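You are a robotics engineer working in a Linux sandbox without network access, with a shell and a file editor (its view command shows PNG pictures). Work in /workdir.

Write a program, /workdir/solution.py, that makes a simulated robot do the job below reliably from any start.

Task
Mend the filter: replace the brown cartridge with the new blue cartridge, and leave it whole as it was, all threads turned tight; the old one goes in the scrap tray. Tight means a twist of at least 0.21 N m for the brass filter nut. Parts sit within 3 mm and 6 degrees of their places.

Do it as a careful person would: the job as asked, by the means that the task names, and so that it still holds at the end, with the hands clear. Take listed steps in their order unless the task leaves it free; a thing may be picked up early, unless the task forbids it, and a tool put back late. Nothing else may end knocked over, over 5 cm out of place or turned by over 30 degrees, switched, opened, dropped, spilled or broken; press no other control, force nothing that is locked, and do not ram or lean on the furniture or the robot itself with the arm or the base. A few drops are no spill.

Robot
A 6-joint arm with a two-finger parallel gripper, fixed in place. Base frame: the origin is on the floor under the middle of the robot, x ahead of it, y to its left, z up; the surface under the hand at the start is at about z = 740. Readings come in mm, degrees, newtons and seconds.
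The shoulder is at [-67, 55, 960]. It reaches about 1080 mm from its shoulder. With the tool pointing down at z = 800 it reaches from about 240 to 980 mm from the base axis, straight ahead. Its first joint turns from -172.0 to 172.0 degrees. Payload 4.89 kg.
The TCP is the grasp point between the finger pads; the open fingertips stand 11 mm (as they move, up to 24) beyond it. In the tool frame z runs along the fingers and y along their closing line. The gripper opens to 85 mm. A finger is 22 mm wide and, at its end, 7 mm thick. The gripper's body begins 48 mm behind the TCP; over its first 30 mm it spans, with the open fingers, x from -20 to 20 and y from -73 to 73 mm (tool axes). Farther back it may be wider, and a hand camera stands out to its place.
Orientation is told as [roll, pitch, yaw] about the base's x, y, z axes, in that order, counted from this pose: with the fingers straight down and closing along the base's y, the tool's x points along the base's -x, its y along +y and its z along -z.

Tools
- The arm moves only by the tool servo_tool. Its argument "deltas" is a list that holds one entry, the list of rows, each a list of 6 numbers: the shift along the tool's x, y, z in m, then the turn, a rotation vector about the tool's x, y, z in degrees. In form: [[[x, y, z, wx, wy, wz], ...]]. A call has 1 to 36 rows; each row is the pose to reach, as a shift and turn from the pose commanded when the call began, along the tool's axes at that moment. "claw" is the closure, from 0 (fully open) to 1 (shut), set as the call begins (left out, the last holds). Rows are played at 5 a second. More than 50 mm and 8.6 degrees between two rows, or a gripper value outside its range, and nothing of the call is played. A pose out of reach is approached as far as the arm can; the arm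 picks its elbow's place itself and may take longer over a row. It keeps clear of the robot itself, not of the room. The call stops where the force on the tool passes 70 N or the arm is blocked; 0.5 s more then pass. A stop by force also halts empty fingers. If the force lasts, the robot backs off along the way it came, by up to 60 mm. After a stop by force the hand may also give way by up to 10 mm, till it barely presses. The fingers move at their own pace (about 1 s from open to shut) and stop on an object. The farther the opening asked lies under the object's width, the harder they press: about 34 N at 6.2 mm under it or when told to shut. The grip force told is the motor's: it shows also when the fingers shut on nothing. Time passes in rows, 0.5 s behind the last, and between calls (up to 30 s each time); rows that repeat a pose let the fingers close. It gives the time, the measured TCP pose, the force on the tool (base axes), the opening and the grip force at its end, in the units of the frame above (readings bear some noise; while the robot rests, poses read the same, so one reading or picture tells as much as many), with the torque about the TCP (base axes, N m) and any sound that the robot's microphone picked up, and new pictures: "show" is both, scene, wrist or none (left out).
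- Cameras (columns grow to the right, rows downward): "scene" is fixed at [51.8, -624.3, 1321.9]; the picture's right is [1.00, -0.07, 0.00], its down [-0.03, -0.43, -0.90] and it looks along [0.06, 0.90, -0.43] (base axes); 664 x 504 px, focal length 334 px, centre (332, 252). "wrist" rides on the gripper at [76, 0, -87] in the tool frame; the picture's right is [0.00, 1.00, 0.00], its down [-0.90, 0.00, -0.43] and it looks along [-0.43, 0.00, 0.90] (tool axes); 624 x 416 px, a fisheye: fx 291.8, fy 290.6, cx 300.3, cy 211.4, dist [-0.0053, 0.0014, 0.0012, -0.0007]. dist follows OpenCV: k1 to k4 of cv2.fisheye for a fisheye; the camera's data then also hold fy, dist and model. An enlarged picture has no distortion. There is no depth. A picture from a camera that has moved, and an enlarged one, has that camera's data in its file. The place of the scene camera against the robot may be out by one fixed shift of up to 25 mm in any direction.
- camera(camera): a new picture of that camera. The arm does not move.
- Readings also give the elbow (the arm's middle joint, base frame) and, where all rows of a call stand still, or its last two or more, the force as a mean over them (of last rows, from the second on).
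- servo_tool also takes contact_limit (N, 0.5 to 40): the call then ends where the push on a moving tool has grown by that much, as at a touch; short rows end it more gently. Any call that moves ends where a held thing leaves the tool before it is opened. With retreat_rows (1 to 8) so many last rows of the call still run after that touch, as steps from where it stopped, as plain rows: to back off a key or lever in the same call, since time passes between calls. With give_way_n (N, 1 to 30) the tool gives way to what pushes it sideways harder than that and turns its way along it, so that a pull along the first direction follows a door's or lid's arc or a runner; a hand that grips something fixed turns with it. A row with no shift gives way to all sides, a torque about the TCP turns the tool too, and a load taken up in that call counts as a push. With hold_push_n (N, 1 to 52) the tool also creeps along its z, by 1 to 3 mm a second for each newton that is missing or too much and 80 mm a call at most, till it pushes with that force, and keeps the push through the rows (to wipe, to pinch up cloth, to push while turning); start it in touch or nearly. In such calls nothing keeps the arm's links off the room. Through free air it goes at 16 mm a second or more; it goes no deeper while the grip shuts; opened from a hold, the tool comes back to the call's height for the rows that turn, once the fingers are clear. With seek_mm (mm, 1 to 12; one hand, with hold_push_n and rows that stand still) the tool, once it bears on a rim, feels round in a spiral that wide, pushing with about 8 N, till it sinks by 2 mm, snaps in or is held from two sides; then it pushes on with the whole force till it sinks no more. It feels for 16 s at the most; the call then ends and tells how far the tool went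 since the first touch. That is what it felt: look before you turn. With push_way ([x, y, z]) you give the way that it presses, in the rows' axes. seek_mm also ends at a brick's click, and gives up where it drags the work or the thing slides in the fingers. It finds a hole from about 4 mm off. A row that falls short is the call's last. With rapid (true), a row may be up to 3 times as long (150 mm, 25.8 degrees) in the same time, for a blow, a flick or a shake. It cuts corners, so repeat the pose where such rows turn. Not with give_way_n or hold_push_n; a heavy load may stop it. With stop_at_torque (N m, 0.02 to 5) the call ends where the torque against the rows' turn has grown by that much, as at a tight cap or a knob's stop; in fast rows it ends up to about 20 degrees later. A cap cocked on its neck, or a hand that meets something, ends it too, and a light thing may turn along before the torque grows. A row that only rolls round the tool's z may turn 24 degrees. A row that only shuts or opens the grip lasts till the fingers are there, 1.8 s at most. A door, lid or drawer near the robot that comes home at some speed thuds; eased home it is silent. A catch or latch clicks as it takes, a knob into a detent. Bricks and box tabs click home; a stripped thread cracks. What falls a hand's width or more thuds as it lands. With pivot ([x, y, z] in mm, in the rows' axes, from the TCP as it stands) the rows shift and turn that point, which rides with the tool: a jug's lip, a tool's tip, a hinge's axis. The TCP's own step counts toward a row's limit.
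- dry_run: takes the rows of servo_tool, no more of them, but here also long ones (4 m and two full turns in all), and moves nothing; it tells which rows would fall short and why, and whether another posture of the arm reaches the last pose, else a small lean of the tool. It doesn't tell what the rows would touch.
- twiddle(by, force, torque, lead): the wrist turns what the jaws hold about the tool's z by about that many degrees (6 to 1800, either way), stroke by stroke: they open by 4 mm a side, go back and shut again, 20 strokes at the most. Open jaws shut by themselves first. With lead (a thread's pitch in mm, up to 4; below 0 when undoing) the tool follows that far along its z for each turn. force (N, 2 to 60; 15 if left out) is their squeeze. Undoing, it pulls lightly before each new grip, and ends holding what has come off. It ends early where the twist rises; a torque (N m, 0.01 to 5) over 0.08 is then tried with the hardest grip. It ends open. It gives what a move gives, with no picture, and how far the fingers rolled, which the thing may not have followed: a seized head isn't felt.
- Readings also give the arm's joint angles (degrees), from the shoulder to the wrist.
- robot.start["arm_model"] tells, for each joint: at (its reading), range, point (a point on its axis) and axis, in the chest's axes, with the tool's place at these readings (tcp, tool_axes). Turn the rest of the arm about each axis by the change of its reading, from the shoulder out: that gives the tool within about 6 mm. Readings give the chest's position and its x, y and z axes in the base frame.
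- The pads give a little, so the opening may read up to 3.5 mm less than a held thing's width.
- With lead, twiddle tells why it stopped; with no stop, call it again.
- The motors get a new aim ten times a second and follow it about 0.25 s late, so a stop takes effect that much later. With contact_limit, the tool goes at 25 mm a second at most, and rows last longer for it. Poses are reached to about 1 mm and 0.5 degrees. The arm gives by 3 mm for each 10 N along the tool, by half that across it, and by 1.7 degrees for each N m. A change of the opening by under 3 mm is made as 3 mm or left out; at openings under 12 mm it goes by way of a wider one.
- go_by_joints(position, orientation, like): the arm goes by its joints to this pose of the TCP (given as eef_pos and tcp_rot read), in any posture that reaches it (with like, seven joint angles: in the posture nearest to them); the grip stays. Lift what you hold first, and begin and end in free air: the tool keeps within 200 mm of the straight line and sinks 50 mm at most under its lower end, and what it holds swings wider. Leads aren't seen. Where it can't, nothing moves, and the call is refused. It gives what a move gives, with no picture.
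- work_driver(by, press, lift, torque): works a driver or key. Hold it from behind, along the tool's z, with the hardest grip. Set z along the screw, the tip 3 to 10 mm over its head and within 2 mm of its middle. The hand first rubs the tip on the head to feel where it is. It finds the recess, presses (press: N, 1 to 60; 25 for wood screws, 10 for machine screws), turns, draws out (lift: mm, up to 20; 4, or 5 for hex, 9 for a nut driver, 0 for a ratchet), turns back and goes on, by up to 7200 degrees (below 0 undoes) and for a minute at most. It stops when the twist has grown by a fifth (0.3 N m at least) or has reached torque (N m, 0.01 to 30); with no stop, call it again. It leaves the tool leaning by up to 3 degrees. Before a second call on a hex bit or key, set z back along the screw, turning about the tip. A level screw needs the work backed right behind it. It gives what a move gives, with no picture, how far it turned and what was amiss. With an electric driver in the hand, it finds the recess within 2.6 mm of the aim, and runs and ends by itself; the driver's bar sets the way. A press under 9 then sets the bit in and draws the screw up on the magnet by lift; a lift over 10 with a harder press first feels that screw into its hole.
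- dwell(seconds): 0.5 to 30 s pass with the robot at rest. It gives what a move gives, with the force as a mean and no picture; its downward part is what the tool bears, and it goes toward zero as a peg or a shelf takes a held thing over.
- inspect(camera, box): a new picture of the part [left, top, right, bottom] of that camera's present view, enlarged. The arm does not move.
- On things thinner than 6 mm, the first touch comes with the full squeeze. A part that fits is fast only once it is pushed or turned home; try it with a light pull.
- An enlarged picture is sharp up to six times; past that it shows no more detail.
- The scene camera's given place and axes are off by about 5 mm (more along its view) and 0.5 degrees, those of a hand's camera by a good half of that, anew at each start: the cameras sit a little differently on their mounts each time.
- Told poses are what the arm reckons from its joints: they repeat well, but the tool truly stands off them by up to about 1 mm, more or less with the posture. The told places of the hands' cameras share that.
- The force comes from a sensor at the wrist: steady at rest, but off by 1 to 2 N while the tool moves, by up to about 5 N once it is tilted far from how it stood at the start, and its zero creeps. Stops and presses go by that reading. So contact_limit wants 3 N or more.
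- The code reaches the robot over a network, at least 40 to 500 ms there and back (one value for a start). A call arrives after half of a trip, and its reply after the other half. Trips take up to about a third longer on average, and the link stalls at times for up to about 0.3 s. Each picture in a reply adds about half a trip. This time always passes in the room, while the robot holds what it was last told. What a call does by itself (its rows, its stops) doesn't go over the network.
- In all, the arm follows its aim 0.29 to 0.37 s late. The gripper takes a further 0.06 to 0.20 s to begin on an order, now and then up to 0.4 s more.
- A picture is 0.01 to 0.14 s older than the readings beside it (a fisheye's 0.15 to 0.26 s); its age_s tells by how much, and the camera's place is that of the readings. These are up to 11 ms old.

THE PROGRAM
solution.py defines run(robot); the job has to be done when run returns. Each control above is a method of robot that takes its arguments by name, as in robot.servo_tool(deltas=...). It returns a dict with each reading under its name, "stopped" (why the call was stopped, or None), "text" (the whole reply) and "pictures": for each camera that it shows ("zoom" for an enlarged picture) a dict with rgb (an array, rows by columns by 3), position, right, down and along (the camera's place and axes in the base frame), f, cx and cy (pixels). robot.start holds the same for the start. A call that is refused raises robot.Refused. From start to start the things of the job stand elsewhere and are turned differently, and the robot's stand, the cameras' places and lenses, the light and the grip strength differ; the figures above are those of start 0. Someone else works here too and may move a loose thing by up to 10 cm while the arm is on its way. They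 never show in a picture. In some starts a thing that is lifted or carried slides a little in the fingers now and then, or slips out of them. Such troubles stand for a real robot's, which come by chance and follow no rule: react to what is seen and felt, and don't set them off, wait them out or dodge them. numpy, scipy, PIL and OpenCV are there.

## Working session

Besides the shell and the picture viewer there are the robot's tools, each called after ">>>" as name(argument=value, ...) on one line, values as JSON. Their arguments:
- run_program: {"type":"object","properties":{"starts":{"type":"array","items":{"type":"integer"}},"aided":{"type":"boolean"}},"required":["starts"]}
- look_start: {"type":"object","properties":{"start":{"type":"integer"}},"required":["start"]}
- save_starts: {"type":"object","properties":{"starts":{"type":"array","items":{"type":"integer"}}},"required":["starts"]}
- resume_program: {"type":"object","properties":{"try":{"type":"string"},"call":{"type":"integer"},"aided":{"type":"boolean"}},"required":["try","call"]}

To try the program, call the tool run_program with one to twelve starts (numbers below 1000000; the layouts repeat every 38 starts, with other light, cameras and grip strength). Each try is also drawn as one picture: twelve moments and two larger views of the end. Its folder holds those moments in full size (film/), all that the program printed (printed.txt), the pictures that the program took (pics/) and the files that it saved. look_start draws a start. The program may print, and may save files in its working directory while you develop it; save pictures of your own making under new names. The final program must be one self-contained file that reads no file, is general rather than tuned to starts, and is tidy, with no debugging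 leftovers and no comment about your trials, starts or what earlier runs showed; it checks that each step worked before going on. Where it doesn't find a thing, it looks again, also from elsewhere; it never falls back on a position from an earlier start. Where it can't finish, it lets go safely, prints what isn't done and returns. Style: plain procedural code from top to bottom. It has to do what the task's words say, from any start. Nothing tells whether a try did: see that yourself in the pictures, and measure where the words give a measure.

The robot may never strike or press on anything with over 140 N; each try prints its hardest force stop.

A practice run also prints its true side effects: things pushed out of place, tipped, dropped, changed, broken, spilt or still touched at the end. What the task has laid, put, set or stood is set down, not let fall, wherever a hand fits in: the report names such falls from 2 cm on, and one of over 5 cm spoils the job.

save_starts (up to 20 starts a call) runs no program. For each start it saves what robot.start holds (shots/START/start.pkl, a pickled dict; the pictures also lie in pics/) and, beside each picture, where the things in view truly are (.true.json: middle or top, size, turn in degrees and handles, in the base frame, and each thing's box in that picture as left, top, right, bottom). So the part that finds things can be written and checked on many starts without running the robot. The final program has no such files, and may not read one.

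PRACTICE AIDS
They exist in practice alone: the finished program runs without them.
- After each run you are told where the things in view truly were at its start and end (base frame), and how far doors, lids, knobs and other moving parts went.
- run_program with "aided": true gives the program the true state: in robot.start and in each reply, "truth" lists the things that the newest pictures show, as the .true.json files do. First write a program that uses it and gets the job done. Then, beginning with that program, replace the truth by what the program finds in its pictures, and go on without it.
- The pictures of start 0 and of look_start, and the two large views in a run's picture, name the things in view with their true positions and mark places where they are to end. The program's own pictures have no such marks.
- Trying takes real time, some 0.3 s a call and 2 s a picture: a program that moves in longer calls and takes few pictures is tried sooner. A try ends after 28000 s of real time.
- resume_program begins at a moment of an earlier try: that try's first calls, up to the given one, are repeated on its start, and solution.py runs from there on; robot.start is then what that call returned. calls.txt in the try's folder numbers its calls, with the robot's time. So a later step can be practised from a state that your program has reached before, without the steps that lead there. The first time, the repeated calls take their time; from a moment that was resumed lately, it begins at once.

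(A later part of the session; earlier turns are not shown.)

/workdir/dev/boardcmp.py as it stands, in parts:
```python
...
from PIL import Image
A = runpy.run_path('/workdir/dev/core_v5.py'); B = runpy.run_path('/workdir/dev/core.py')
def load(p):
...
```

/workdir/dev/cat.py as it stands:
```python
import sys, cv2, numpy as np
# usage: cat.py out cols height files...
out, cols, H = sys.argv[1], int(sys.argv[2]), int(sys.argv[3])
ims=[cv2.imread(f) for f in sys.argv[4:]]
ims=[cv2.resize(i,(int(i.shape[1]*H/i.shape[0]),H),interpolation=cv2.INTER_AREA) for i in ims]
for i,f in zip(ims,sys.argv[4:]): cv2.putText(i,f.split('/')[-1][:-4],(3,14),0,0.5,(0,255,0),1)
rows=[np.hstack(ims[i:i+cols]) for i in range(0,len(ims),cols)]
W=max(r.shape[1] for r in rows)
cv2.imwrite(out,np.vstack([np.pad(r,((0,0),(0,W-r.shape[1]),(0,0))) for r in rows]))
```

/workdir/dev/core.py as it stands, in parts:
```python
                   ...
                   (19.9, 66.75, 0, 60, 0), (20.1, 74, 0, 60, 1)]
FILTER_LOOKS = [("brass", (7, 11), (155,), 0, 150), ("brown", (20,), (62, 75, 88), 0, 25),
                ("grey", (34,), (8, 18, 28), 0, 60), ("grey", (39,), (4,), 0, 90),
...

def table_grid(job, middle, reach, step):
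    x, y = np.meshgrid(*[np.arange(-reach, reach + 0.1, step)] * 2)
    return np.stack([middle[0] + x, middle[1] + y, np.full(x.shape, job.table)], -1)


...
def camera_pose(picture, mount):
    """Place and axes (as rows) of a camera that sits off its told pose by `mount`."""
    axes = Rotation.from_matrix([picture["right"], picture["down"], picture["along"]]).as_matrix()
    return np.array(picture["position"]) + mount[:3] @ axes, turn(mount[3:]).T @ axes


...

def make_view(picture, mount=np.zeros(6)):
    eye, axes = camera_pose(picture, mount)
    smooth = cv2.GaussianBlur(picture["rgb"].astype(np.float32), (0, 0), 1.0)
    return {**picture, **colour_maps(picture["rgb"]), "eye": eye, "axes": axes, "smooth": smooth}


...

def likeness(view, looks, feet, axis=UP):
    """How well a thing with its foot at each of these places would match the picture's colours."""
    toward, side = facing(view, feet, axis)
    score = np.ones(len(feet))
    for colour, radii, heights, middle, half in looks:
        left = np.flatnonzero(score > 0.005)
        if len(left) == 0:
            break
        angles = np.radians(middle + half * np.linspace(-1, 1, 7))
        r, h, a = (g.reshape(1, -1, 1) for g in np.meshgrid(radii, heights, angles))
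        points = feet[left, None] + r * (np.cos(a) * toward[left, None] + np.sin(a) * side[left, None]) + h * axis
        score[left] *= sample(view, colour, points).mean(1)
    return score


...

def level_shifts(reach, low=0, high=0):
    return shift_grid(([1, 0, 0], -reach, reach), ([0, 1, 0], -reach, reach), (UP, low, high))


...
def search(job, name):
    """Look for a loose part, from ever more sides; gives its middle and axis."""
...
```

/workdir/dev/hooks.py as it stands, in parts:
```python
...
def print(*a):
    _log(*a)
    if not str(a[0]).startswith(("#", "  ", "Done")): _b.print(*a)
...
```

>>> run_program(starts=[136,137,138,139,140,141,142,143,144,145,146,147])

```text
start 136: the program ran to its end; ended at 586 s after 386 calls; force stops 0; side effects: none; picture: runs/026_start136/film.png
truly, at the start (base frame, mm): blue cartridge middle [492.0, 502.0, 777.0], turned 85.0 degrees; strainer disc middle [590.0, 590.0, 867.0], turned -45.0 degrees; clear filter bowl middle [590.0, 590.0, 828.0], turned -45.0 degrees; brass filter nut middle [590.0, 590.0, 888.0], turned -45.0 degrees; brown cartridge middle [590.0, 590.0, 822.0], turned -45.0 degrees; scrap top [838.0, 343.0, 744.0], turned -45.0 degrees
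truly, at the end (base frame, mm): blue cartridge middle [590.0, 590.0, 822.0], turned 83.0 degrees; clear filter bowl middle [591.0, 590.0, 828.0], turned -58.0 degrees; brass filter nut middle [590.0, 590.0, 888.0], turned -142.0 degrees; brown cartridge middle [839.0, 343.0, 781.0], turned -68.0 degrees; scrap top [838.0, 343.0, 744.0], turned -45.0 degrees; leaflet middle [742.0, 721.0, 873.0], turned -41.0 degrees; scrap tray middle [838.0, 343.0, 752.0], turned -45.0 degrees
Done: take off the nut.
Done: take off the bowl.
Done: take off the strainer disc.
Done: put the brown cartridge in the scrap tray.
Trying again: the blue cartridge slipped out of the fingers.
Done: fit the blue cartridge.
Trying again: the strainer disc slipped out of the fingers.
Done: refit the strainer disc.
Done: refit the bowl.
The nut is down and took 0.32 N m.
Done: screw the nut tight.
The filter is mended.

start 137: the program ran to its end; ended at 689 s after 346 calls; force stops 0; side effects: none; picture: runs/026_start137/film.png
truly, at the start (base frame, mm): blue cartridge middle [610.0, 609.0, 777.0], turned -177.0 degrees; clear filter bowl middle [484.0, 696.0, 828.0], turned -45.0 degrees; brass filter nut middle [484.0, 696.0, 888.0], turned -45.0 degrees; brown cartridge middle [484.0, 696.0, 822.0], turned -45.0 degrees; scrap top [732.0, 449.0, 744.0], turned -45.0 degrees
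truly, at the end (base frame, mm): blue cartridge middle [484.0, 696.0, 822.0], turned -166.0 degrees; clear filter bowl middle [484.0, 696.0, 828.0], turned -55.0 degrees; brass filter nut middle [484.0, 696.0, 888.0], turned -149.0 degrees; brown cartridge middle [733.0, 448.0, 781.0], turned -71.0 degrees; scrap top [732.0, 449.0, 744.0], turned -45.0 degrees; leaflet middle [622.0, 884.0, 873.0], turned -55.0 degrees; scrap tray middle [732.0, 449.0, 752.0], turned -45.0 degrees
Done: take off the nut.
Done: take off the bowl.
Done: take off the strainer disc.
Done: put the brown cartridge in the scrap tray.
Done: fit the blue cartridge.
Done: refit the strainer disc.
Done: refit the bowl.
The nut is down and took 0.36 N m.
Done: screw the nut tight.
The filter is mended.

start 138: the program ran to its end; ended at 631 s after 342 calls; force stops 0; side effects: none; picture: runs/026_start138/film.png
truly, at the start (base frame, mm): blue cartridge middle [670.0, 0.0, 777.0], turned 92.0 degrees; strainer disc middle [785.0, 50.0, 867.0], turned -90.0 degrees; clear filter bowl middle [785.0, 50.0, 828.0], turned -90.0 degrees; brass filter nut middle [785.0, 50.0, 888.0], turned -90.0 degrees; brown cartridge middle [785.0, 50.0, 822.0], turned -90.0 degrees; scrap top [785.0, -300.0, 744.0], turned -90.0 degrees
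truly, at the end (base frame, mm): blue cartridge middle [785.0, 50.0, 822.0], turned 98.0 degrees; strainer disc middle [784.0, 50.0, 867.0], turned -88.0 degrees; clear filter bowl middle [786.0, 51.0, 828.0], turned -69.0 degrees; brass filter nut middle [785.0, 50.0, 888.0], turned 146.0 degrees; brown cartridge middle [785.0, -301.0, 781.0], turned -115.0 degrees; scrap top [785.0, -300.0, 744.0], turned -90.0 degrees; leaflet middle [1016.0, 34.0, 873.0], turned -80.0 degrees; scrap tray middle [785.0, -300.0, 752.0], turned -90.0 degrees
Done: take off the nut.
Done: take off the bowl.
Done: take off the strainer disc.
Done: put the brown cartridge in the scrap tray.
Done: fit the blue cartridge.
Done: refit the strainer disc.
Done: refit the bowl.
The nut is down and took 0.38 N m.
Done: screw the nut tight.
The filter is mended.

start 139: the program ran to its end; ended at 597 s after 363 calls; force stops 0; side effects: none; picture: runs/026_start139/film.png
truly, at the start (base frame, mm): blue cartridge middle [458.0, -485.0, 777.0], turned 32.0 degrees; strainer disc middle [626.0, -485.0, 867.0], turned -135.0 degrees; clear filter bowl middle [626.0, -485.0, 828.0], turned -135.0 degrees; brass filter nut middle [626.0, -485.0, 888.0], turned -135.0 degrees; brown cartridge middle [626.0, -485.0, 822.0], turned -135.0 degrees; scrap top [378.0, -732.0, 744.0], turned -135.0 degrees
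truly, at the end (base frame, mm): blue cartridge middle [625.0, -484.0, 822.0], turned 58.0 degrees; clear filter bowl middle [625.0, -484.0, 828.0], turned -123.0 degrees; brass filter nut middle [626.0, -485.0, 888.0], turned 108.0 degrees; brown cartridge middle [377.0, -734.0, 781.0], turned -160.0 degrees; scrap top [378.0, -732.0, 744.0], turned -135.0 degrees; leaflet middle [947.0, -490.0, 873.0], turned -146.0 degrees; scrap tray middle [378.0, -732.0, 752.0], turned -135.0 degrees
Done: take off the nut.
Done: take off the bowl.
Done: take off the strainer disc.
Done: put the brown cartridge in the scrap tray.
Done: fit the blue cartridge.
Done: refit the strainer disc.
Done: refit the bowl.
The nut is down and took 0.32 N m.
Done: screw the nut tight.
The filter is mended.

start 140: the program ran to its end; ended at 546 s after 338 calls; force stops 0; side effects: none; picture: runs/026_start140/film.png
truly, at the start (base frame, mm): blue cartridge middle [600.0, 348.0, 777.0], turned 13.0 degrees; strainer disc middle [520.0, 520.0, 867.0], turned -45.0 degrees; clear filter bowl middle [520.0, 520.0, 828.0], turned -45.0 degrees; brass filter nut middle [520.0, 520.0, 888.0], turned -45.0 degrees; brown cartridge middle [520.0, 520.0, 822.0], turned -45.0 degrees; scrap top [767.0, 272.0, 744.0], turned -45.0 degrees
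truly, at the end (base frame, mm): blue cartridge middle [519.0, 519.0, 822.0], turned 29.0 degrees; strainer disc middle [519.0, 520.0, 867.0], turned -69.0 degrees; clear filter bowl middle [521.0, 520.0, 828.0], turned -36.0 degrees; brass filter nut middle [520.0, 520.0, 888.0], turned -159.0 degrees; brown cartridge middle [769.0, 271.0, 781.0], turned -71.0 degrees; scrap top [767.0, 272.0, 744.0], turned -45.0 degrees; leaflet middle [604.0, 737.0, 873.0], turned -49.0 degrees; scrap tray middle [767.0, 272.0, 752.0], turned -45.0 degrees
Done: take off the nut.
Done: take off the bowl.
Done: take off the strainer disc.
Done: put the brown cartridge in the scrap tray.
Done: fit the blue cartridge.
Done: refit the strainer disc.
Done: refit the bowl.
The nut is down and took 0.36 N m.
Done: screw the nut tight.
The filter is mended.

start 141: the program ran to its end; ended at 583 s after 354 calls; force stops 0; side effects: none; picture: runs/026_start141/film.png
truly, at the start (base frame, mm): blue cartridge middle [822.0, 566.0, 777.0], turned -70.0 degrees; strainer disc middle [626.0, 626.0, 867.0], turned -45.0 degrees; clear filter bowl middle [626.0, 626.0, 828.0], turned -45.0 degrees; brass filter nut middle [626.0, 626.0, 888.0], turned -45.0 degrees; brown cartridge middle [626.0, 626.0, 822.0], turned -45.0 degrees; scrap top [798.0, 385.0, 744.0], turned 95.0 degrees
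truly, at the end (base frame, mm): blue cartridge middle [625.0, 625.0, 822.0], turned -60.0 degrees; strainer disc middle [625.0, 625.0, 867.0], turned -63.0 degrees; clear filter bowl middle [626.0, 626.0, 828.0], turned -37.0 degrees; brass filter nut middle [626.0, 626.0, 888.0], turned -159.0 degrees; brown cartridge middle [796.0, 384.0, 781.0], turned -65.0 degrees; scrap top [798.0, 385.0, 744.0], turned 95.0 degrees; leaflet middle [692.0, 905.0, 873.0], turned -65.0 degrees; scrap tray middle [798.0, 385.0, 752.0], turned 95.0 degrees
Done: take off the nut.
Done: take off the bowl.
Done: take off the strainer disc.
Done: put the brown cartridge in the scrap tray.
Done: fit the blue cartridge.
Done: refit the strainer disc.
Done: refit the bowl.
The nut is down and took 0.38 N m.
Done: screw the nut tight.
The filter is mended.

start 142: the program ran to its end; ended at 625 s after 392 calls; force stops 0; side effects: none; picture: runs/026_start142/film.png
truly, at the start (base frame, mm): blue cartridge middle [514.0, 413.0, 777.0], turned -67.0 degrees; strainer disc middle [555.0, 626.0, 867.0], turned -45.0 degrees; clear filter bowl middle [555.0, 626.0, 828.0], turned -45.0 degrees; brass filter nut middle [555.0, 626.0, 888.0], turned -45.0 degrees; brown cartridge middle [555.0, 626.0, 822.0], turned -45.0 degrees; scrap top [727.0, 479.0, 744.0], turned -3.0 degrees
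truly, at the end (base frame, mm): blue cartridge middle [554.0, 626.0, 822.0], turned -59.0 degrees; clear filter bowl middle [555.0, 625.0, 828.0], turned -60.0 degrees; brass filter nut middle [555.0, 626.0, 888.0], turned -173.0 degrees; brown cartridge middle [727.0, 478.0, 781.0], turned -60.0 degrees; scrap top [727.0, 479.0, 744.0], turned -3.0 degrees; leaflet middle [580.0, 860.0, 873.0], turned -46.0 degrees; scrap tray middle [727.0, 479.0, 752.0], turned -3.0 degrees
Done: take off the nut.
Trying again: the bowl slipped out of the fingers.
Done: take off the bowl.
Done: take off the strainer disc.
Done: put the brown cartridge in the scrap tray.
Done: fit the blue cartridge.
Done: refit the strainer disc.
Done: refit the bowl.
Trying again: the nut slipped out of the fingers.
The nut is down and took 0.42 N m.
Done: screw the nut tight.
The filter is mended.

start 143: the program ran to its end; ended at 846 s after 553 calls; force stops 0; side effects: none; picture: runs/026_start143/film.png
truly, at the start (base frame, mm): blue cartridge middle [750.0, 559.0, 777.0], turned -2.0 degrees; strainer disc middle [626.0, 626.0, 867.0], turned -45.0 degrees; clear filter bowl middle [626.0, 626.0, 828.0], turned -45.0 degrees; brass filter nut middle [626.0, 626.0, 888.0], turned -45.0 degrees; brown cartridge middle [626.0, 626.0, 822.0], turned -45.0 degrees; scrap top [767.0, 361.0, 744.0], turned 46.0 degrees
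truly, at the end (base frame, mm): blue cartridge middle [625.0, 625.0, 822.0], turned 1.0 degrees; clear filter bowl middle [626.0, 626.0, 828.0], turned -49.0 degrees; brass filter nut middle [626.0, 626.0, 888.0], turned -141.0 degrees; brown cartridge middle [769.0, 361.0, 781.0], turned -64.0 degrees; scrap top [767.0, 361.0, 744.0], turned 46.0 degrees; leaflet middle [806.0, 789.0, 873.0], turned -46.0 degrees; scrap tray middle [767.0, 361.0, 752.0], turned 46.0 degrees
Done: take off the nut.
Done: take off the bowl.
Trying again: the strainer disc slipped out of the fingers.
The strainer disc has fallen over.
Trying again: the strainer disc slipped out of the fingers.
The strainer disc has fallen over.
The strainer disc has fallen over.
Trying again: the strainer disc slipped out of the fingers.
The strainer disc has fallen over.
The strainer disc has fallen over.
Trying again: the strainer disc slipped out of the fingers.
Done: take off the strainer disc.
Done: put the brown cartridge in the scrap tray.
Done: fit the blue cartridge.
Done: refit the strainer disc.
Done: refit the bowl.
The nut is down and took 0.31 N m.
Done: screw the nut tight.
The filter is mended.

start 144: the program ran to its end; ended at 679 s after 357 calls; force stops 0; side effects: none; picture: runs/026_start144/film.png
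truly, at the start (base frame, mm): blue cartridge middle [627.0, -162.0, 777.0], turned 170.0 degrees; strainer disc middle [835.0, 50.0, 867.0], turned -90.0 degrees; clear filter bowl middle [835.0, 50.0, 828.0], turned -90.0 degrees; brass filter nut middle [835.0, 50.0, 888.0], turned -90.0 degrees; brown cartridge middle [835.0, 50.0, 822.0], turned -90.0 degrees; scrap top [835.0, -300.0, 744.0], turned -90.0 degrees
truly, at the end (base frame, mm): blue cartridge middle [835.0, 51.0, 822.0], turned -168.0 degrees; strainer disc middle [835.0, 50.0, 867.0], turned -104.0 degrees; clear filter bowl middle [834.0, 50.0, 828.0], turned -103.0 degrees; brass filter nut middle [835.0, 50.0, 888.0], turned 164.0 degrees; brown cartridge middle [836.0, -301.0, 781.0], turned -114.0 degrees; scrap top [835.0, -300.0, 744.0], turned -90.0 degrees; leaflet middle [1034.0, 40.0, 873.0], turned -99.0 degrees; scrap tray middle [835.0, -300.0, 752.0], turned -90.0 degrees
Done: take off the nut.
Done: take off the bowl.
Done: take off the strainer disc.
Done: put the brown cartridge in the scrap tray.
Done: fit the blue cartridge.
Done: refit the strainer disc.
Done: refit the bowl.
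The nut is down and took 0.32 N m.
Done: screw the nut tight.
The filter is mended.

start 145: the program ran to its end; ended at 717 s after 374 calls; force stops 0; side effects: none; picture: runs/026_start145/film.png
truly, at the start (base frame, mm): blue cartridge middle [480.0, 467.0, 777.0], turned 123.0 degrees; clear filter bowl middle [484.0, 696.0, 828.0], turned -45.0 degrees; brown cartridge middle [484.0, 696.0, 822.0], turned -45.0 degrees; scrap top [732.0, 449.0, 744.0], turned -45.0 degrees
truly, at the end (base frame, mm): blue cartridge middle [485.0, 696.0, 822.0], turned 136.0 degrees; clear filter bowl middle [484.0, 696.0, 828.0], turned -60.0 degrees; brass filter nut middle [484.0, 696.0, 888.0], turned -157.0 degrees; brown cartridge middle [732.0, 449.0, 781.0], turned -70.0 degrees; scrap top [732.0, 449.0, 744.0], turned -45.0 degrees; leaflet middle [589.0, 1020.0, 873.0], turned -47.0 degrees; scrap tray middle [732.0, 449.0, 752.0], turned -45.0 degrees
Done: take off the nut.
Done: take off the bowl.
Trying again: the strainer disc slipped out of the fingers.
Done: take off the strainer disc.
Done: put the brown cartridge in the scrap tray.
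Done: fit the blue cartridge.
Done: refit the strainer disc.
Done: refit the bowl.
The nut is down and took 0.31 N m.
Done: screw the nut tight.
The filter is mended.

start 146: the program ran to its end; ended at 573 s after 351 calls; force stops 0; side effects: none; picture: runs/026_start146/film.png
truly, at the start (base frame, mm): blue cartridge middle [660.0, 693.0, 777.0], turned -63.0 degrees; strainer disc middle [484.0, 696.0, 867.0], turned -45.0 degrees; clear filter bowl middle [484.0, 696.0, 828.0], turned -45.0 degrees; brass filter nut middle [484.0, 696.0, 888.0], turned -45.0 degrees; brown cartridge middle [484.0, 696.0, 822.0], turned -45.0 degrees; scrap top [732.0, 449.0, 744.0], turned -45.0 degrees
truly, at the end (base frame, mm): blue cartridge middle [484.0, 696.0, 822.0], turned -55.0 degrees; clear filter bowl middle [484.0, 697.0, 828.0], turned -31.0 degrees; brass filter nut middle [484.0, 696.0, 888.0], turned -162.0 degrees; brown cartridge middle [733.0, 449.0, 781.0], turned -70.0 degrees; scrap top [732.0, 449.0, 744.0], turned -45.0 degrees; leaflet middle [551.0, 1022.0, 873.0], turned -33.0 degrees; scrap tray middle [732.0, 449.0, 752.0], turned -45.0 degrees
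Done: take off the nut.
Done: take off the bowl.
Done: take off the strainer disc.
Done: put the brown cartridge in the scrap tray.
Done: fit the blue cartridge.
Done: refit the strainer disc.
Done: refit the bowl.
The nut is down and took 0.44 N m.
Done: screw the nut tight.
The filter is mended.

start 147: the program ran to its end; ended at 564 s after 348 calls; force stops 0; side effects: none; picture: runs/026_start147/film.png
truly, at the start (base frame, mm): blue cartridge middle [174.0, 587.0, 777.0], turned -146.0 degrees; strainer disc middle [50.0, 785.0, 867.0], turned 0.0 degrees; clear filter bowl middle [50.0, 785.0, 828.0], turned 0.0 degrees; brass filter nut middle [50.0, 785.0, 888.0], turned 0.0 degrees; brown cartridge middle [50.0, 785.0, 822.0], turned 0.0 degrees; scrap top [400.0, 785.0, 744.0], turned 0.0 degrees
truly, at the end (base frame, mm): blue cartridge middle [51.0, 786.0, 822.0], turned -132.0 degrees; clear filter bowl middle [50.0, 784.0, 828.0], turned -21.0 degrees; brass filter nut middle [50.0, 785.0, 888.0], turned -121.0 degrees; brown cartridge middle [400.0, 787.0, 781.0], turned -23.0 degrees; scrap top [400.0, 785.0, 744.0], turned 0.0 degrees; leaflet middle [-16.0, 1016.0, 873.0], turned -18.0 degrees; scrap tray middle [400.0, 785.0, 752.0], turned 0.0 degrees
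Done: take off the nut.
Done: take off the bowl.
Done: take off the strainer disc.
Done: put the brown cartridge in the scrap tray.
Done: fit the blue cartridge.
Done: refit the strainer disc.
Done: refit the bowl.
The nut is down and took 0.31 N m.
Done: screw the nut tight.
The filter is mended.
```

>>> run_program(starts=[148,149,4021,17350,60233,123456,250817,388004,512909,677771,803118,954362])

```text
start 148: the program ran to its end; ended at 374 s after 242 calls; force stops 0; side effects: wf resin on the floor; picture: runs/027_start148/film.png
truly, at the start (base frame, mm): blue cartridge middle [645.0, 339.0, 777.0], turned -174.0 degrees; strainer disc middle [520.0, 520.0, 867.0], turned -45.0 degrees; clear filter bowl middle [520.0, 520.0, 828.0], turned -45.0 degrees; brass filter nut middle [520.0, 520.0, 888.0], turned -45.0 degrees; brown cartridge middle [520.0, 520.0, 822.0], turned -45.0 degrees; scrap top [767.0, 272.0, 744.0], turned -45.0 degrees
truly, at the end (base frame, mm): blue cartridge middle [696.0, -27.0, 21.0], turned 1.0 degrees; strainer disc middle [520.0, 211.0, 748.0], turned -45.0 degrees; clear filter bowl middle [349.0, 504.0, 792.0], turned -45.0 degrees; brass filter nut middle [449.0, 364.0, 747.0], turned -118.0 degrees; brown cartridge middle [767.0, 270.0, 781.0], turned -67.0 degrees; scrap top [767.0, 272.0, 744.0], turned -45.0 degrees; leaflet middle [631.0, 696.0, 873.0], turned -28.0 degrees
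Done: take off the nut.
Done: take off the bowl.
Done: take off the strainer disc.
Done: put the brown cartridge in the scrap tray.
Trying again: the blue cartridge slipped out of the fingers.
Stopped: the blue cartridge was not found within reach. Not done: fit the blue cartridge; refit the strainer disc; refit the bowl; screw the nut tight.

start 149: the program ran to its end; ended at 564 s after 359 calls; force stops 0; side effects: none; picture: runs/027_start149/film.png
truly, at the start (base frame, mm): blue cartridge middle [355.0, 526.0, 777.0], turned 103.0 degrees; strainer disc middle [414.0, 626.0, 867.0], turned -45.0 degrees; clear filter bowl middle [414.0, 626.0, 828.0], turned -45.0 degrees; brass filter nut middle [414.0, 626.0, 888.0], turned -45.0 degrees; brown cartridge middle [414.0, 626.0, 822.0], turned -45.0 degrees; scrap top [544.0, 367.0, 744.0], turned -33.0 degrees
truly, at the end (base frame, mm): blue cartridge middle [414.0, 626.0, 822.0], turned 95.0 degrees; clear filter bowl middle [414.0, 626.0, 828.0], turned -58.0 degrees; brass filter nut middle [414.0, 626.0, 888.0], turned -166.0 degrees; brown cartridge middle [542.0, 365.0, 781.0], turned -71.0 degrees; scrap top [544.0, 367.0, 744.0], turned -33.0 degrees; leaflet middle [603.0, 791.0, 873.0], turned -30.0 degrees; scrap tray middle [544.0, 367.0, 752.0], turned -33.0 degrees
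Done: take off the nut.
Done: take off the bowl.
Done: take off the strainer disc.
Done: put the brown cartridge in the scrap tray.
Done: fit the blue cartridge.
Done: refit the strainer disc.
Done: refit the bowl.
The nut is down and took 0.32 N m.
Done: screw the nut tight.
The filter is mended.

start 4021: the program ran to its end; ended at 631 s after 349 calls; force stops 0; side effects: none; picture: runs/027_start4021/film.png
truly, at the start (base frame, mm): blue cartridge middle [480.0, 467.0, 777.0], turned 123.0 degrees; strainer disc middle [484.0, 696.0, 867.0], turned -45.0 degrees; clear filter bowl middle [484.0, 696.0, 828.0], turned -45.0 degrees; brass filter nut middle [484.0, 696.0, 888.0], turned -45.0 degrees; brown cartridge middle [484.0, 696.0, 822.0], turned -45.0 degrees; scrap top [732.0, 449.0, 744.0], turned -45.0 degrees
truly, at the end (base frame, mm): blue cartridge middle [485.0, 696.0, 822.0], turned 136.0 degrees; strainer disc middle [485.0, 696.0, 867.0], turned -18.0 degrees; clear filter bowl middle [484.0, 697.0, 828.0], turned -69.0 degrees; brass filter nut middle [484.0, 696.0, 888.0], turned -166.0 degrees; brown cartridge middle [733.0, 447.0, 781.0], turned -70.0 degrees; scrap top [732.0, 449.0, 744.0], turned -45.0 degrees; leaflet middle [589.0, 1020.0, 873.0], turned -47.0 degrees; scrap tray middle [732.0, 449.0, 752.0], turned -45.0 degrees
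Done: take off the nut.
Done: take off the bowl.
Done: take off the strainer disc.
Done: put the brown cartridge in the scrap tray.
Done: fit the blue cartridge.
Done: refit the strainer disc.
Done: refit the bowl.
The nut is down and took 0.32 N m.
Done: screw the nut tight.
The filter is mended.

start 17350: the program ran to its end; ended at 597 s after 385 calls; force stops 0; side effects: none; picture: runs/027_start17350/film.png
truly, at the start (base frame, mm): blue cartridge middle [492.0, 502.0, 777.0], turned 85.0 degrees; strainer disc middle [590.0, 590.0, 867.0], turned -45.0 degrees; clear filter bowl middle [590.0, 590.0, 828.0], turned -45.0 degrees; brass filter nut middle [590.0, 590.0, 888.0], turned -45.0 degrees; brown cartridge middle [590.0, 590.0, 822.0], turned -45.0 degrees; scrap top [838.0, 343.0, 744.0], turned -45.0 degrees
truly, at the end (base frame, mm): blue cartridge middle [590.0, 591.0, 822.0], turned 85.0 degrees; clear filter bowl middle [591.0, 591.0, 828.0], turned -61.0 degrees; brass filter nut middle [590.0, 590.0, 888.0], turned -142.0 degrees; brown cartridge middle [838.0, 341.0, 781.0], turned -69.0 degrees; scrap top [838.0, 343.0, 744.0], turned -45.0 degrees; leaflet middle [742.0, 721.0, 873.0], turned -41.0 degrees; scrap tray middle [838.0, 343.0, 752.0], turned -45.0 degrees
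Done: take off the nut.
Done: take off the bowl.
Trying again: the strainer disc slipped out of the fingers.
Done: take off the strainer disc.
Done: put the brown cartridge in the scrap tray.
Done: fit the blue cartridge.
Done: refit the strainer disc.
Done: refit the bowl.
The nut is down and took 0.45 N m.
Done: screw the nut tight.
The filter is mended.

start 60233: the program ran to its end; ended at 40 s after 45 calls; force stops 0; side effects: none; picture: runs/027_start60233/film.png
truly, at the start (base frame, mm): blue cartridge middle [721.0, 378.0, 777.0], turned -92.0 degrees; strainer disc middle [626.0, 555.0, 867.0], turned -45.0 degrees; clear filter bowl middle [626.0, 555.0, 828.0], turned -45.0 degrees; brass filter nut middle [626.0, 555.0, 888.0], turned -45.0 degrees; brown cartridge middle [626.0, 555.0, 822.0], turned -45.0 degrees; scrap top [873.0, 308.0, 744.0], turned -45.0 degrees
truly, at the end (base frame, mm): blue cartridge middle [721.0, 378.0, 777.0], turned -92.0 degrees; clear filter bowl middle [626.0, 555.0, 828.0], turned -45.0 degrees; brass filter nut middle [626.0, 555.0, 888.0], turned -45.0 degrees; brown cartridge middle [626.0, 555.0, 822.0], turned -45.0 degrees; scrap top [873.0, 308.0, 744.0], turned -45.0 degrees
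Stopped: the filter was not found. Not done: take off the nut; take off the bowl; take off the strainer disc; put the brown cartridge in the scrap tray; fit the blue cartridge; refit the strainer disc; refit the bowl; screw the nut tight.

start 123456: the program ran to its end; ended at 646 s after 348 calls; force stops 0; side effects: none; picture: runs/027_start123456/film.png
truly, at the start (base frame, mm): blue cartridge middle [660.0, 693.0, 777.0], turned -63.0 degrees; clear filter bowl middle [484.0, 696.0, 828.0], turned -45.0 degrees; brown cartridge middle [484.0, 696.0, 822.0], turned -45.0 degrees; scrap top [732.0, 449.0, 744.0], turned -45.0 degrees
truly, at the end (base frame, mm): blue cartridge middle [485.0, 697.0, 822.0], turned -55.0 degrees; clear filter bowl middle [484.0, 697.0, 828.0], turned -33.0 degrees; brass filter nut middle [484.0, 696.0, 888.0], turned -145.0 degrees; brown cartridge middle [734.0, 448.0, 781.0], turned -70.0 degrees; scrap top [732.0, 449.0, 744.0], turned -45.0 degrees; leaflet middle [551.0, 1022.0, 873.0], turned -33.0 degrees; scrap tray middle [732.0, 449.0, 752.0], turned -45.0 degrees
Done: take off the nut.
Done: take off the bowl.
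Done: take off the strainer disc.
Done: put the brown cartridge in the scrap tray.
Done: fit the blue cartridge.
Done: refit the strainer disc.
Done: refit the bowl.
The nut is down and took 0.33 N m.
Done: screw the nut tight.
The filter is mended.

start 250817: the program ran to its end; ended at 580 s after 355 calls; force stops 0; side effects: none; picture: runs/027_start250817/film.png
truly, at the start (base frame, mm): blue cartridge middle [693.0, -53.0, 777.0], turned -89.0 degrees; strainer disc middle [785.0, 50.0, 867.0], turned -90.0 degrees; clear filter bowl middle [785.0, 50.0, 828.0], turned -90.0 degrees; brass filter nut middle [785.0, 50.0, 888.0], turned -90.0 degrees; brown cartridge middle [785.0, 50.0, 822.0], turned -90.0 degrees; scrap top [785.0, -300.0, 744.0], turned -90.0 degrees
truly, at the end (base frame, mm): blue cartridge middle [784.0, 51.0, 822.0], turned -80.0 degrees; strainer disc middle [784.0, 50.0, 867.0], turned -77.0 degrees; clear filter bowl middle [785.0, 50.0, 828.0], turned -110.0 degrees; brass filter nut middle [785.0, 50.0, 888.0], turned 160.0 degrees; brown cartridge middle [784.0, -304.0, 781.0], turned -116.0 degrees; scrap top [785.0, -300.0, 744.0], turned -90.0 degrees; leaflet middle [1008.0, 23.0, 873.0], turned -94.0 degrees; scrap tray middle [785.0, -300.0, 752.0], turned -90.0 degrees
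Done: take off the nut.
Done: take off the bowl.
Done: take off the strainer disc.
Done: put the brown cartridge in the scrap tray.
Done: fit the blue cartridge.
Done: refit the strainer disc.
Done: refit the bowl.
The nut is down and took 0.32 N m.
Done: screw the nut tight.
The filter is mended.

start 388004: the program ran to its end; ended at 602 s after 388 calls; force stops 0; side effects: none; picture: runs/027_start388004/film.png
truly, at the start (base frame, mm): blue cartridge middle [670.0, 0.0, 777.0], turned 92.0 degrees; strainer disc middle [785.0, 50.0, 867.0], turned -90.0 degrees; clear filter bowl middle [785.0, 50.0, 828.0], turned -90.0 degrees; brass filter nut middle [785.0, 50.0, 888.0], turned -90.0 degrees; brown cartridge middle [785.0, 50.0, 822.0], turned -90.0 degrees; scrap top [785.0, -300.0, 744.0], turned -90.0 degrees
truly, at the end (base frame, mm): blue cartridge middle [785.0, 50.0, 822.0], turned 98.0 degrees; strainer disc middle [785.0, 50.0, 867.0], turned -70.0 degrees; clear filter bowl middle [786.0, 50.0, 828.0], turned -72.0 degrees; brass filter nut middle [785.0, 50.0, 888.0], turned 153.0 degrees; brown cartridge middle [785.0, -301.0, 781.0], turned -116.0 degrees; scrap top [785.0, -300.0, 744.0], turned -90.0 degrees; leaflet middle [1016.0, 34.0, 873.0], turned -80.0 degrees; scrap tray middle [785.0, -300.0, 752.0], turned -90.0 degrees
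Done: take off the nut.
Done: take off the bowl.
Done: take off the strainer disc.
Done: put the brown cartridge in the scrap tray.
Done: fit the blue cartridge.
Done: refit the strainer disc.
Done: refit the bowl.
The nut is down and took 0.37 N m.
Done: screw the nut tight.
The filter is mended.

start 512909: the program ran to its end; ended at 608 s after 387 calls; force stops 0; side effects: none; picture: runs/027_start512909/film.png
truly, at the start (base frame, mm): blue cartridge middle [610.0, 609.0, 777.0], turned -177.0 degrees; strainer disc middle [484.0, 696.0, 867.0], turned -45.0 degrees; clear filter bowl middle [484.0, 696.0, 828.0], turned -45.0 degrees; brass filter nut middle [484.0, 696.0, 888.0], turned -45.0 degrees; brown cartridge middle [484.0, 696.0, 822.0], turned -45.0 degrees; scrap top [732.0, 449.0, 744.0], turned -45.0 degrees
truly, at the end (base frame, mm): blue cartridge middle [484.0, 696.0, 822.0], turned -167.0 degrees; strainer disc middle [484.0, 697.0, 867.0], turned -26.0 degrees; clear filter bowl middle [485.0, 697.0, 828.0], turned -55.0 degrees; brass filter nut middle [484.0, 696.0, 888.0], turned -17.0 degrees; brown cartridge middle [733.0, 448.0, 781.0], turned -70.0 degrees; scrap top [732.0, 449.0, 744.0], turned -45.0 degrees; leaflet middle [622.0, 884.0, 873.0], turned -55.0 degrees; scrap tray middle [732.0, 449.0, 752.0], turned -45.0 degrees
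Done: take off the nut.
Done: take off the bowl.
Done: take off the strainer disc.
Done: put the brown cartridge in the scrap tray.
Done: fit the blue cartridge.
Done: refit the strainer disc.
Done: refit the bowl.
Trying again: the nut slipped out of the fingers.
The nut is down and took 0.36 N m.
Done: screw the nut tight.
The filter is mended.

start 677771: the program ran to its end; ended at 619 s after 356 calls; force stops 0; side effects: none; picture: runs/027_start677771/film.png
truly, at the start (base frame, mm): blue cartridge middle [721.0, 378.0, 777.0], turned -92.0 degrees; strainer disc middle [626.0, 555.0, 867.0], turned -45.0 degrees; clear filter bowl middle [626.0, 555.0, 828.0], turned -45.0 degrees; brass filter nut middle [626.0, 555.0, 888.0], turned -45.0 degrees; brown cartridge middle [626.0, 555.0, 822.0], turned -45.0 degrees; scrap top [873.0, 308.0, 744.0], turned -45.0 degrees
truly, at the end (base frame, mm): blue cartridge middle [626.0, 555.0, 822.0], turned -82.0 degrees; strainer disc middle [625.0, 555.0, 867.0], turned -26.0 degrees; clear filter bowl middle [626.0, 555.0, 828.0], turned -57.0 degrees; brass filter nut middle [626.0, 555.0, 888.0], turned -147.0 degrees; brown cartridge middle [875.0, 308.0, 781.0], turned -67.0 degrees; scrap top [873.0, 308.0, 744.0], turned -45.0 degrees; leaflet middle [694.0, 790.0, 873.0], turned -37.0 degrees; scrap tray middle [873.0, 308.0, 752.0], turned -45.0 degrees
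Done: take off the nut.
Done: take off the bowl.
Done: take off the strainer disc.
Done: put the brown cartridge in the scrap tray.
Done: fit the blue cartridge.
Done: refit the strainer disc.
Done: refit the bowl.
The nut is down and took 0.31 N m.
Done: screw the nut tight.
The filter is mended.

start 803118: the program ran to its end; ended at 675 s after 348 calls; force stops 0; side effects: none; picture: runs/027_start803118/film.png
truly, at the start (base frame, mm): blue cartridge middle [600.0, 348.0, 777.0], turned 13.0 degrees; strainer disc middle [520.0, 520.0, 867.0], turned -45.0 degrees; clear filter bowl middle [520.0, 520.0, 828.0], turned -45.0 degrees; brass filter nut middle [520.0, 520.0, 888.0], turned -45.0 degrees; brown cartridge middle [520.0, 520.0, 822.0], turned -45.0 degrees; scrap top [767.0, 272.0, 744.0], turned -45.0 degrees
truly, at the end (base frame, mm): blue cartridge middle [520.0, 520.0, 822.0], turned 30.0 degrees; clear filter bowl middle [519.0, 520.0, 828.0], turned -62.0 degrees; brass filter nut middle [520.0, 520.0, 888.0], turned -154.0 degrees; brown cartridge middle [768.0, 271.0, 781.0], turned -71.0 degrees; scrap top [767.0, 272.0, 744.0], turned -45.0 degrees; leaflet middle [604.0, 737.0, 873.0], turned -49.0 degrees; scrap tray middle [767.0, 272.0, 752.0], turned -45.0 degrees
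Done: take off the nut.
Done: take off the bowl.
Done: take off the strainer disc.
Done: put the brown cartridge in the scrap tray.
Done: fit the blue cartridge.
Done: refit the strainer disc.
Done: refit the bowl.
The nut is down and took 0.37 N m.
Done: screw the nut tight.
The filter is mended.

start 954362: the program ran to its end; ended at 899 s after 498 calls; force stops 0; side effects: none; picture: runs/027_start954362/film.png
truly, at the start (base frame, mm): blue cartridge middle [627.0, -162.0, 777.0], turned 170.0 degrees; strainer disc middle [835.0, 50.0, 867.0], turned -90.0 degrees; clear filter bowl middle [835.0, 50.0, 828.0], turned -90.0 degrees; brass filter nut middle [835.0, 50.0, 888.0], turned -90.0 degrees; brown cartridge middle [835.0, 50.0, 822.0], turned -90.0 degrees; scrap top [835.0, -300.0, 744.0], turned -90.0 degrees
truly, at the end (base frame, mm): blue cartridge middle [835.0, 51.0, 822.0], turned -168.0 degrees; strainer disc middle [835.0, 50.0, 867.0], turned -91.0 degrees; clear filter bowl middle [835.0, 50.0, 828.0], turned -106.0 degrees; brass filter nut middle [835.0, 50.0, 888.0], turned 167.0 degrees; brown cartridge middle [834.0, -303.0, 781.0], turned -114.0 degrees; scrap top [835.0, -300.0, 744.0], turned -90.0 degrees; leaflet middle [1034.0, 40.0, 873.0], turned -99.0 degrees; scrap tray middle [835.0, -300.0, 752.0], turned -90.0 degrees
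Done: take off the nut.
Done: take off the bowl.
Done: take off the strainer disc.
Done: put the brown cartridge in the scrap tray.
Done: fit the blue cartridge.
Trying again: the strainer disc slipped out of the fingers.
Done: refit the strainer disc.
Trying again: the bowl slipped out of the fingers.
Done: refit the bowl.
The nut is down and took 0.34 N m.
Done: screw the nut tight.
The filter is mended.
```

```bash
cd /workdir && ls runs/027_start60233/pics | grep png | tr '\n' ' '; python3 dev/cat.py dev/v.png 4 300 $(ls runs/027_start60233/pics/*.png | head -16); echo; tail -60 runs/027_start148/calls.txt | cut -c1-200 | head -30
```

```text
000_scene.png 000_wrist.png 004_wrist.png 009_wrist.png 012_wrist.png 013_scene.png 017_wrist.png 022_wrist.png 025_wrist.png 026_scene.png 030_wrist.png 035_wrist.png 038_wrist.png 039_scene.png 043_wrist.png 048_wrist.png 
183 312.4 s dry_run
184 316.9 s servo_tool
185 317.1 s inspect
186 317.6 s inspect
187 318.9 s servo_tool
188 322.2 s servo_tool
189 322.4 s inspect
190 324.6 s servo_tool
191 324.8 s dry_run
192 328.8 s servo_tool
193 329.0 s inspect
194 329.4 s dry_run
195 332.1 s servo_tool
196 334.0 s servo_tool
197 335.2 s servo_tool
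198 335.4 s dry_run
199 336.9 s servo_tool
200 337.1 s camera
201 337.5 s dry_run
202 337.7 s dry_run
203 339.6 s servo_tool
204 339.8 s camera
205 340.3 s dry_run
206 340.5 s dry_run
207 343.0 s servo_tool
208 343.2 s camera
209 343.8 s dry_run
210 343.9 s dry_run
211 347.6 s servo_tool
212 347.8 s camera
```

View /workdir/dev/v.png

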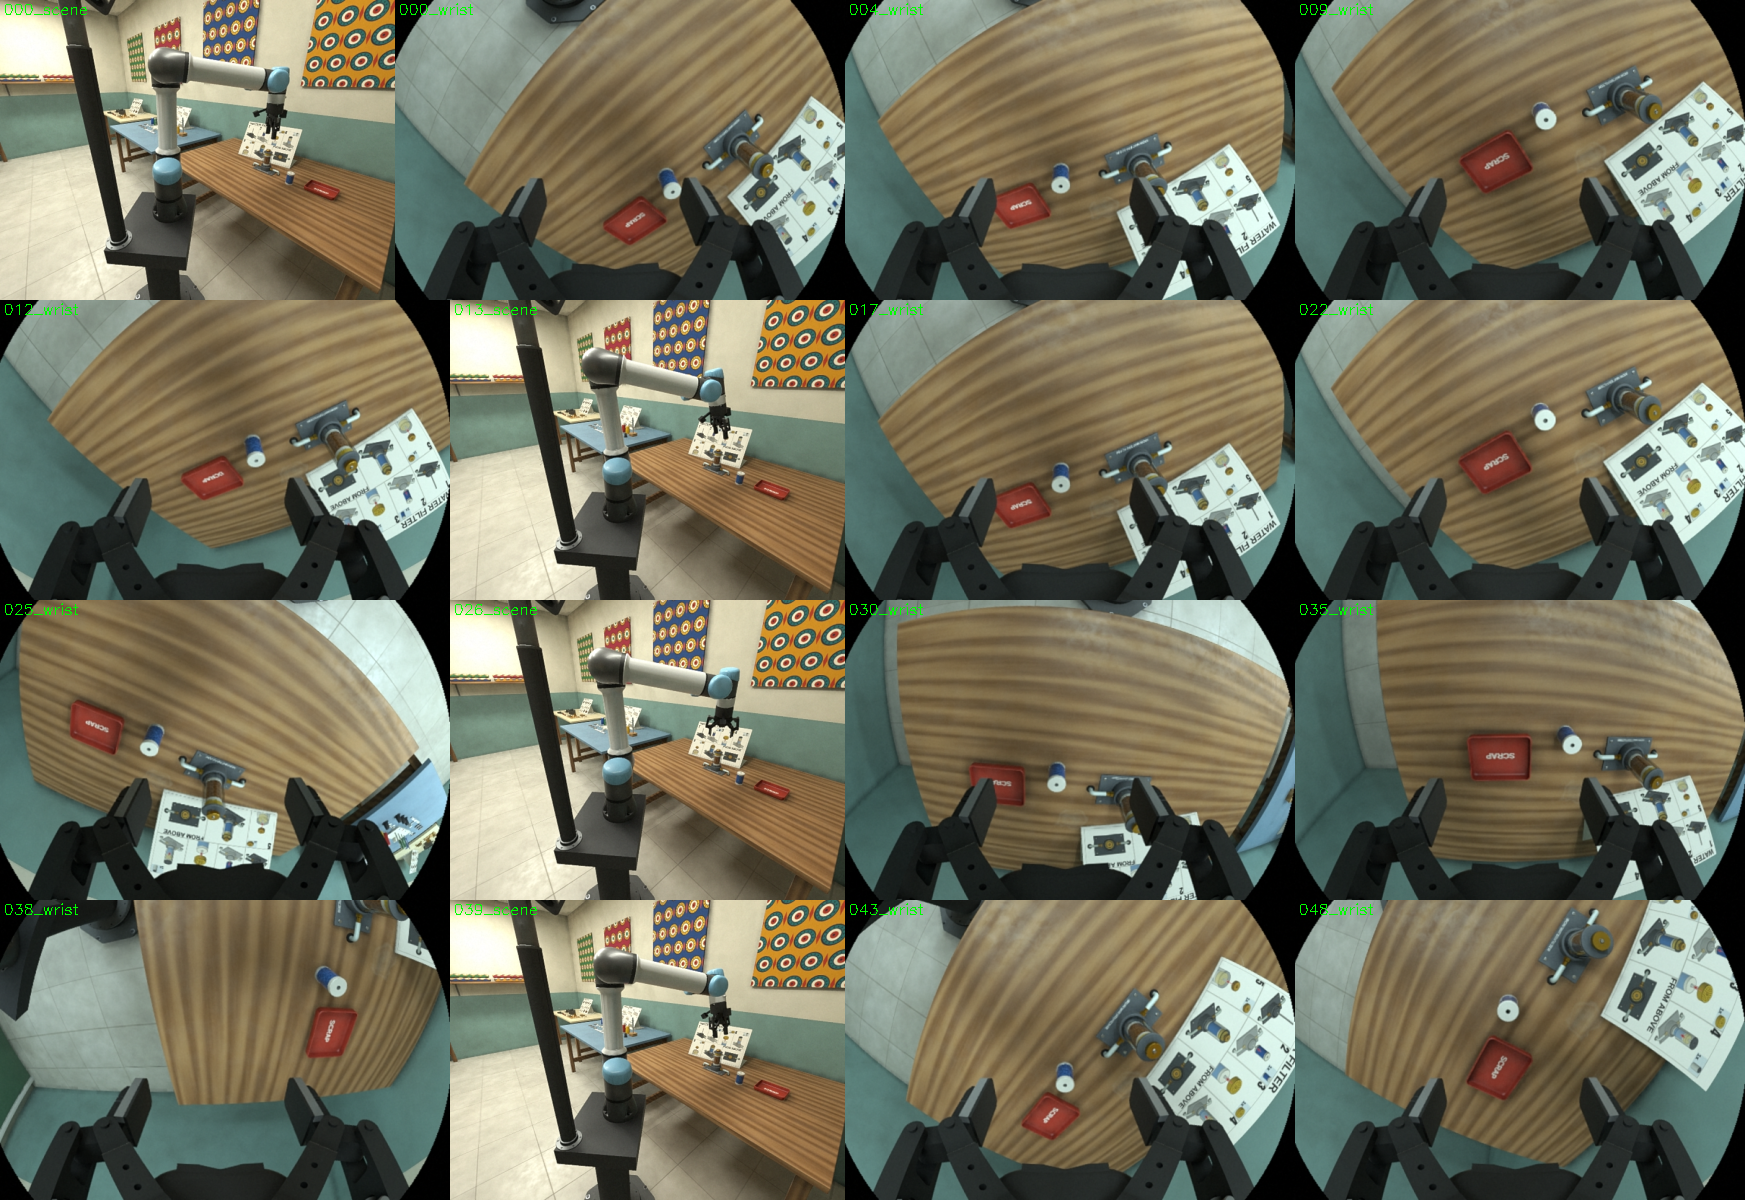

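```bash
cd /workdir && cat > dev/cast.py <<'EOF'
import sys, json, glob, numpy as np, cv2, runpy, re
from types import SimpleNamespace
from PIL import Image
G = runpy.run_path('/workdir/dev/core.py')
def load(p):
    d = json.load(open(p.replace('.png', '.json'))); d['rgb'] = np.array(Image.open(p).convert('RGB')); return d
job = SimpleNamespace(table=740.0, first_joint=np.zeros(3))
view = G['make_view'](load('runs/027_start60233/pics/009_wrist.png'))
foot = np.array([[626, 555, 740.]])
for l in G['FILTER_LOOKS']: print(l[0], G['likeness'](view, [l], foot + G['level_shifts'](6)).max())
seen = {}
for run in sorted(glob.glob('runs/0*')) + sorted(glob.glob('shots/*')):
    s = int(re.search(r'(\d+)$', run).group(1))
    if s in seen: continue
    try: w = load(run + '/pics/000_wrist.png'); sc = load(run + '/pics/000_scene.png')
    except Exception as e: continue
    row = []
    under = np.array(w['position']); under[2] = 740
    for pic in (w, sc):
        v = G['make_view'](pic)
        grid = G['table_grid'](job, under, 200, 8).reshape(-1, 3)
        c = np.log(G['sample'](v, 'smooth', grid) + 4); c = c[c.max(1) > np.log(35)]
        r, y = c[:, 0] - c[:, 1], c[:, 1] - c[:, 2]
        ok = r + y > np.percentile(r + y, 40)
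        row += [np.median(r[ok]), np.median(y[ok]), np.exp(np.median(c[ok].max(1)))]
    body = np.log(w['rgb'][385:410, 260:360].reshape(-1, 3).mean(0) + 4)
    seen[s] = row + [body[0] - body[1], body[1] - body[2], np.exp(body.max())]
A = np.array(list(seen.values())); S = np.array(list(seen))
np.set_printoptions(precision=2, suppress=True, linewidth=200)
print(len(A), '\nmean', A.mean(0), '\nstd ', A.std(0), '\nmin ', A.min(0), '\nmax ', A.max(0))
print(np.corrcoef(A.T)[[0, 1]])
for k in np.argsort(A[:, 0] + A[:, 1])[[0, 1, 2, 3, 4, 5, -3, -2, -1]]: print(S[k], A[k])
print(60233, np.array(seen[60233]))
EOF
python3 dev/cast.py
```

```text
brass 0.9187473058700562
brown 0.13243281841278076
grey 0.9969973564147949
grey 1.0
wood 0.49857956171035767
160 
mean [  0.28   0.36 158.83   0.29   0.39 137.34   0.06   0.15  67.31] 
std  [ 0.06  0.07 20.16  0.08  0.09 26.12  0.12  0.08 29.39] 
min  [ -0.     0.07 109.32   0.02   0.08  46.17  -0.27   0.    22.9 ] 
max  [  0.39   0.51 256.97   0.42   0.51 209.72   0.52   0.43 170.36]
[[ 1.    0.89  0.02  0.39  0.32  0.3   0.24  0.18  0.05]
 [ 0.89  1.    0.05  0.39  0.4   0.37  0.23  0.26 -0.04]]
116 [ -0.     0.07 153.91   0.21   0.32  63.23  -0.27   0.03  93.77]
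75 [  0.06   0.11 129.71   0.31   0.39  93.77  -0.05   0.07  38.08]
8 [  0.05   0.15 163.5    0.28   0.41  98.97   0.02   0.12  42.56]
141 [  0.05   0.17 140.65   0.05   0.16  64.67   0.18   0.29  78.74]
82 [  0.1    0.14 156.42   0.06   0.1  173.53   0.07   0.12  46.55]
121 [  0.1    0.15 169.5    0.3    0.39 113.68   0.33   0.43 146.41]
96 [  0.33   0.49 162.38   0.35   0.51 140.24   0.09   0.22  41.71]
15 [  0.34   0.51 155.08   0.35   0.49 132.61   0.24   0.39  58.26]
17350 [  0.37   0.48 135.23   0.35   0.46 129.95   0.12   0.19  38.01]
60233 [  0.15   0.34 128.31   0.29   0.44 148.23  -0.13   0.03  44.29]
```

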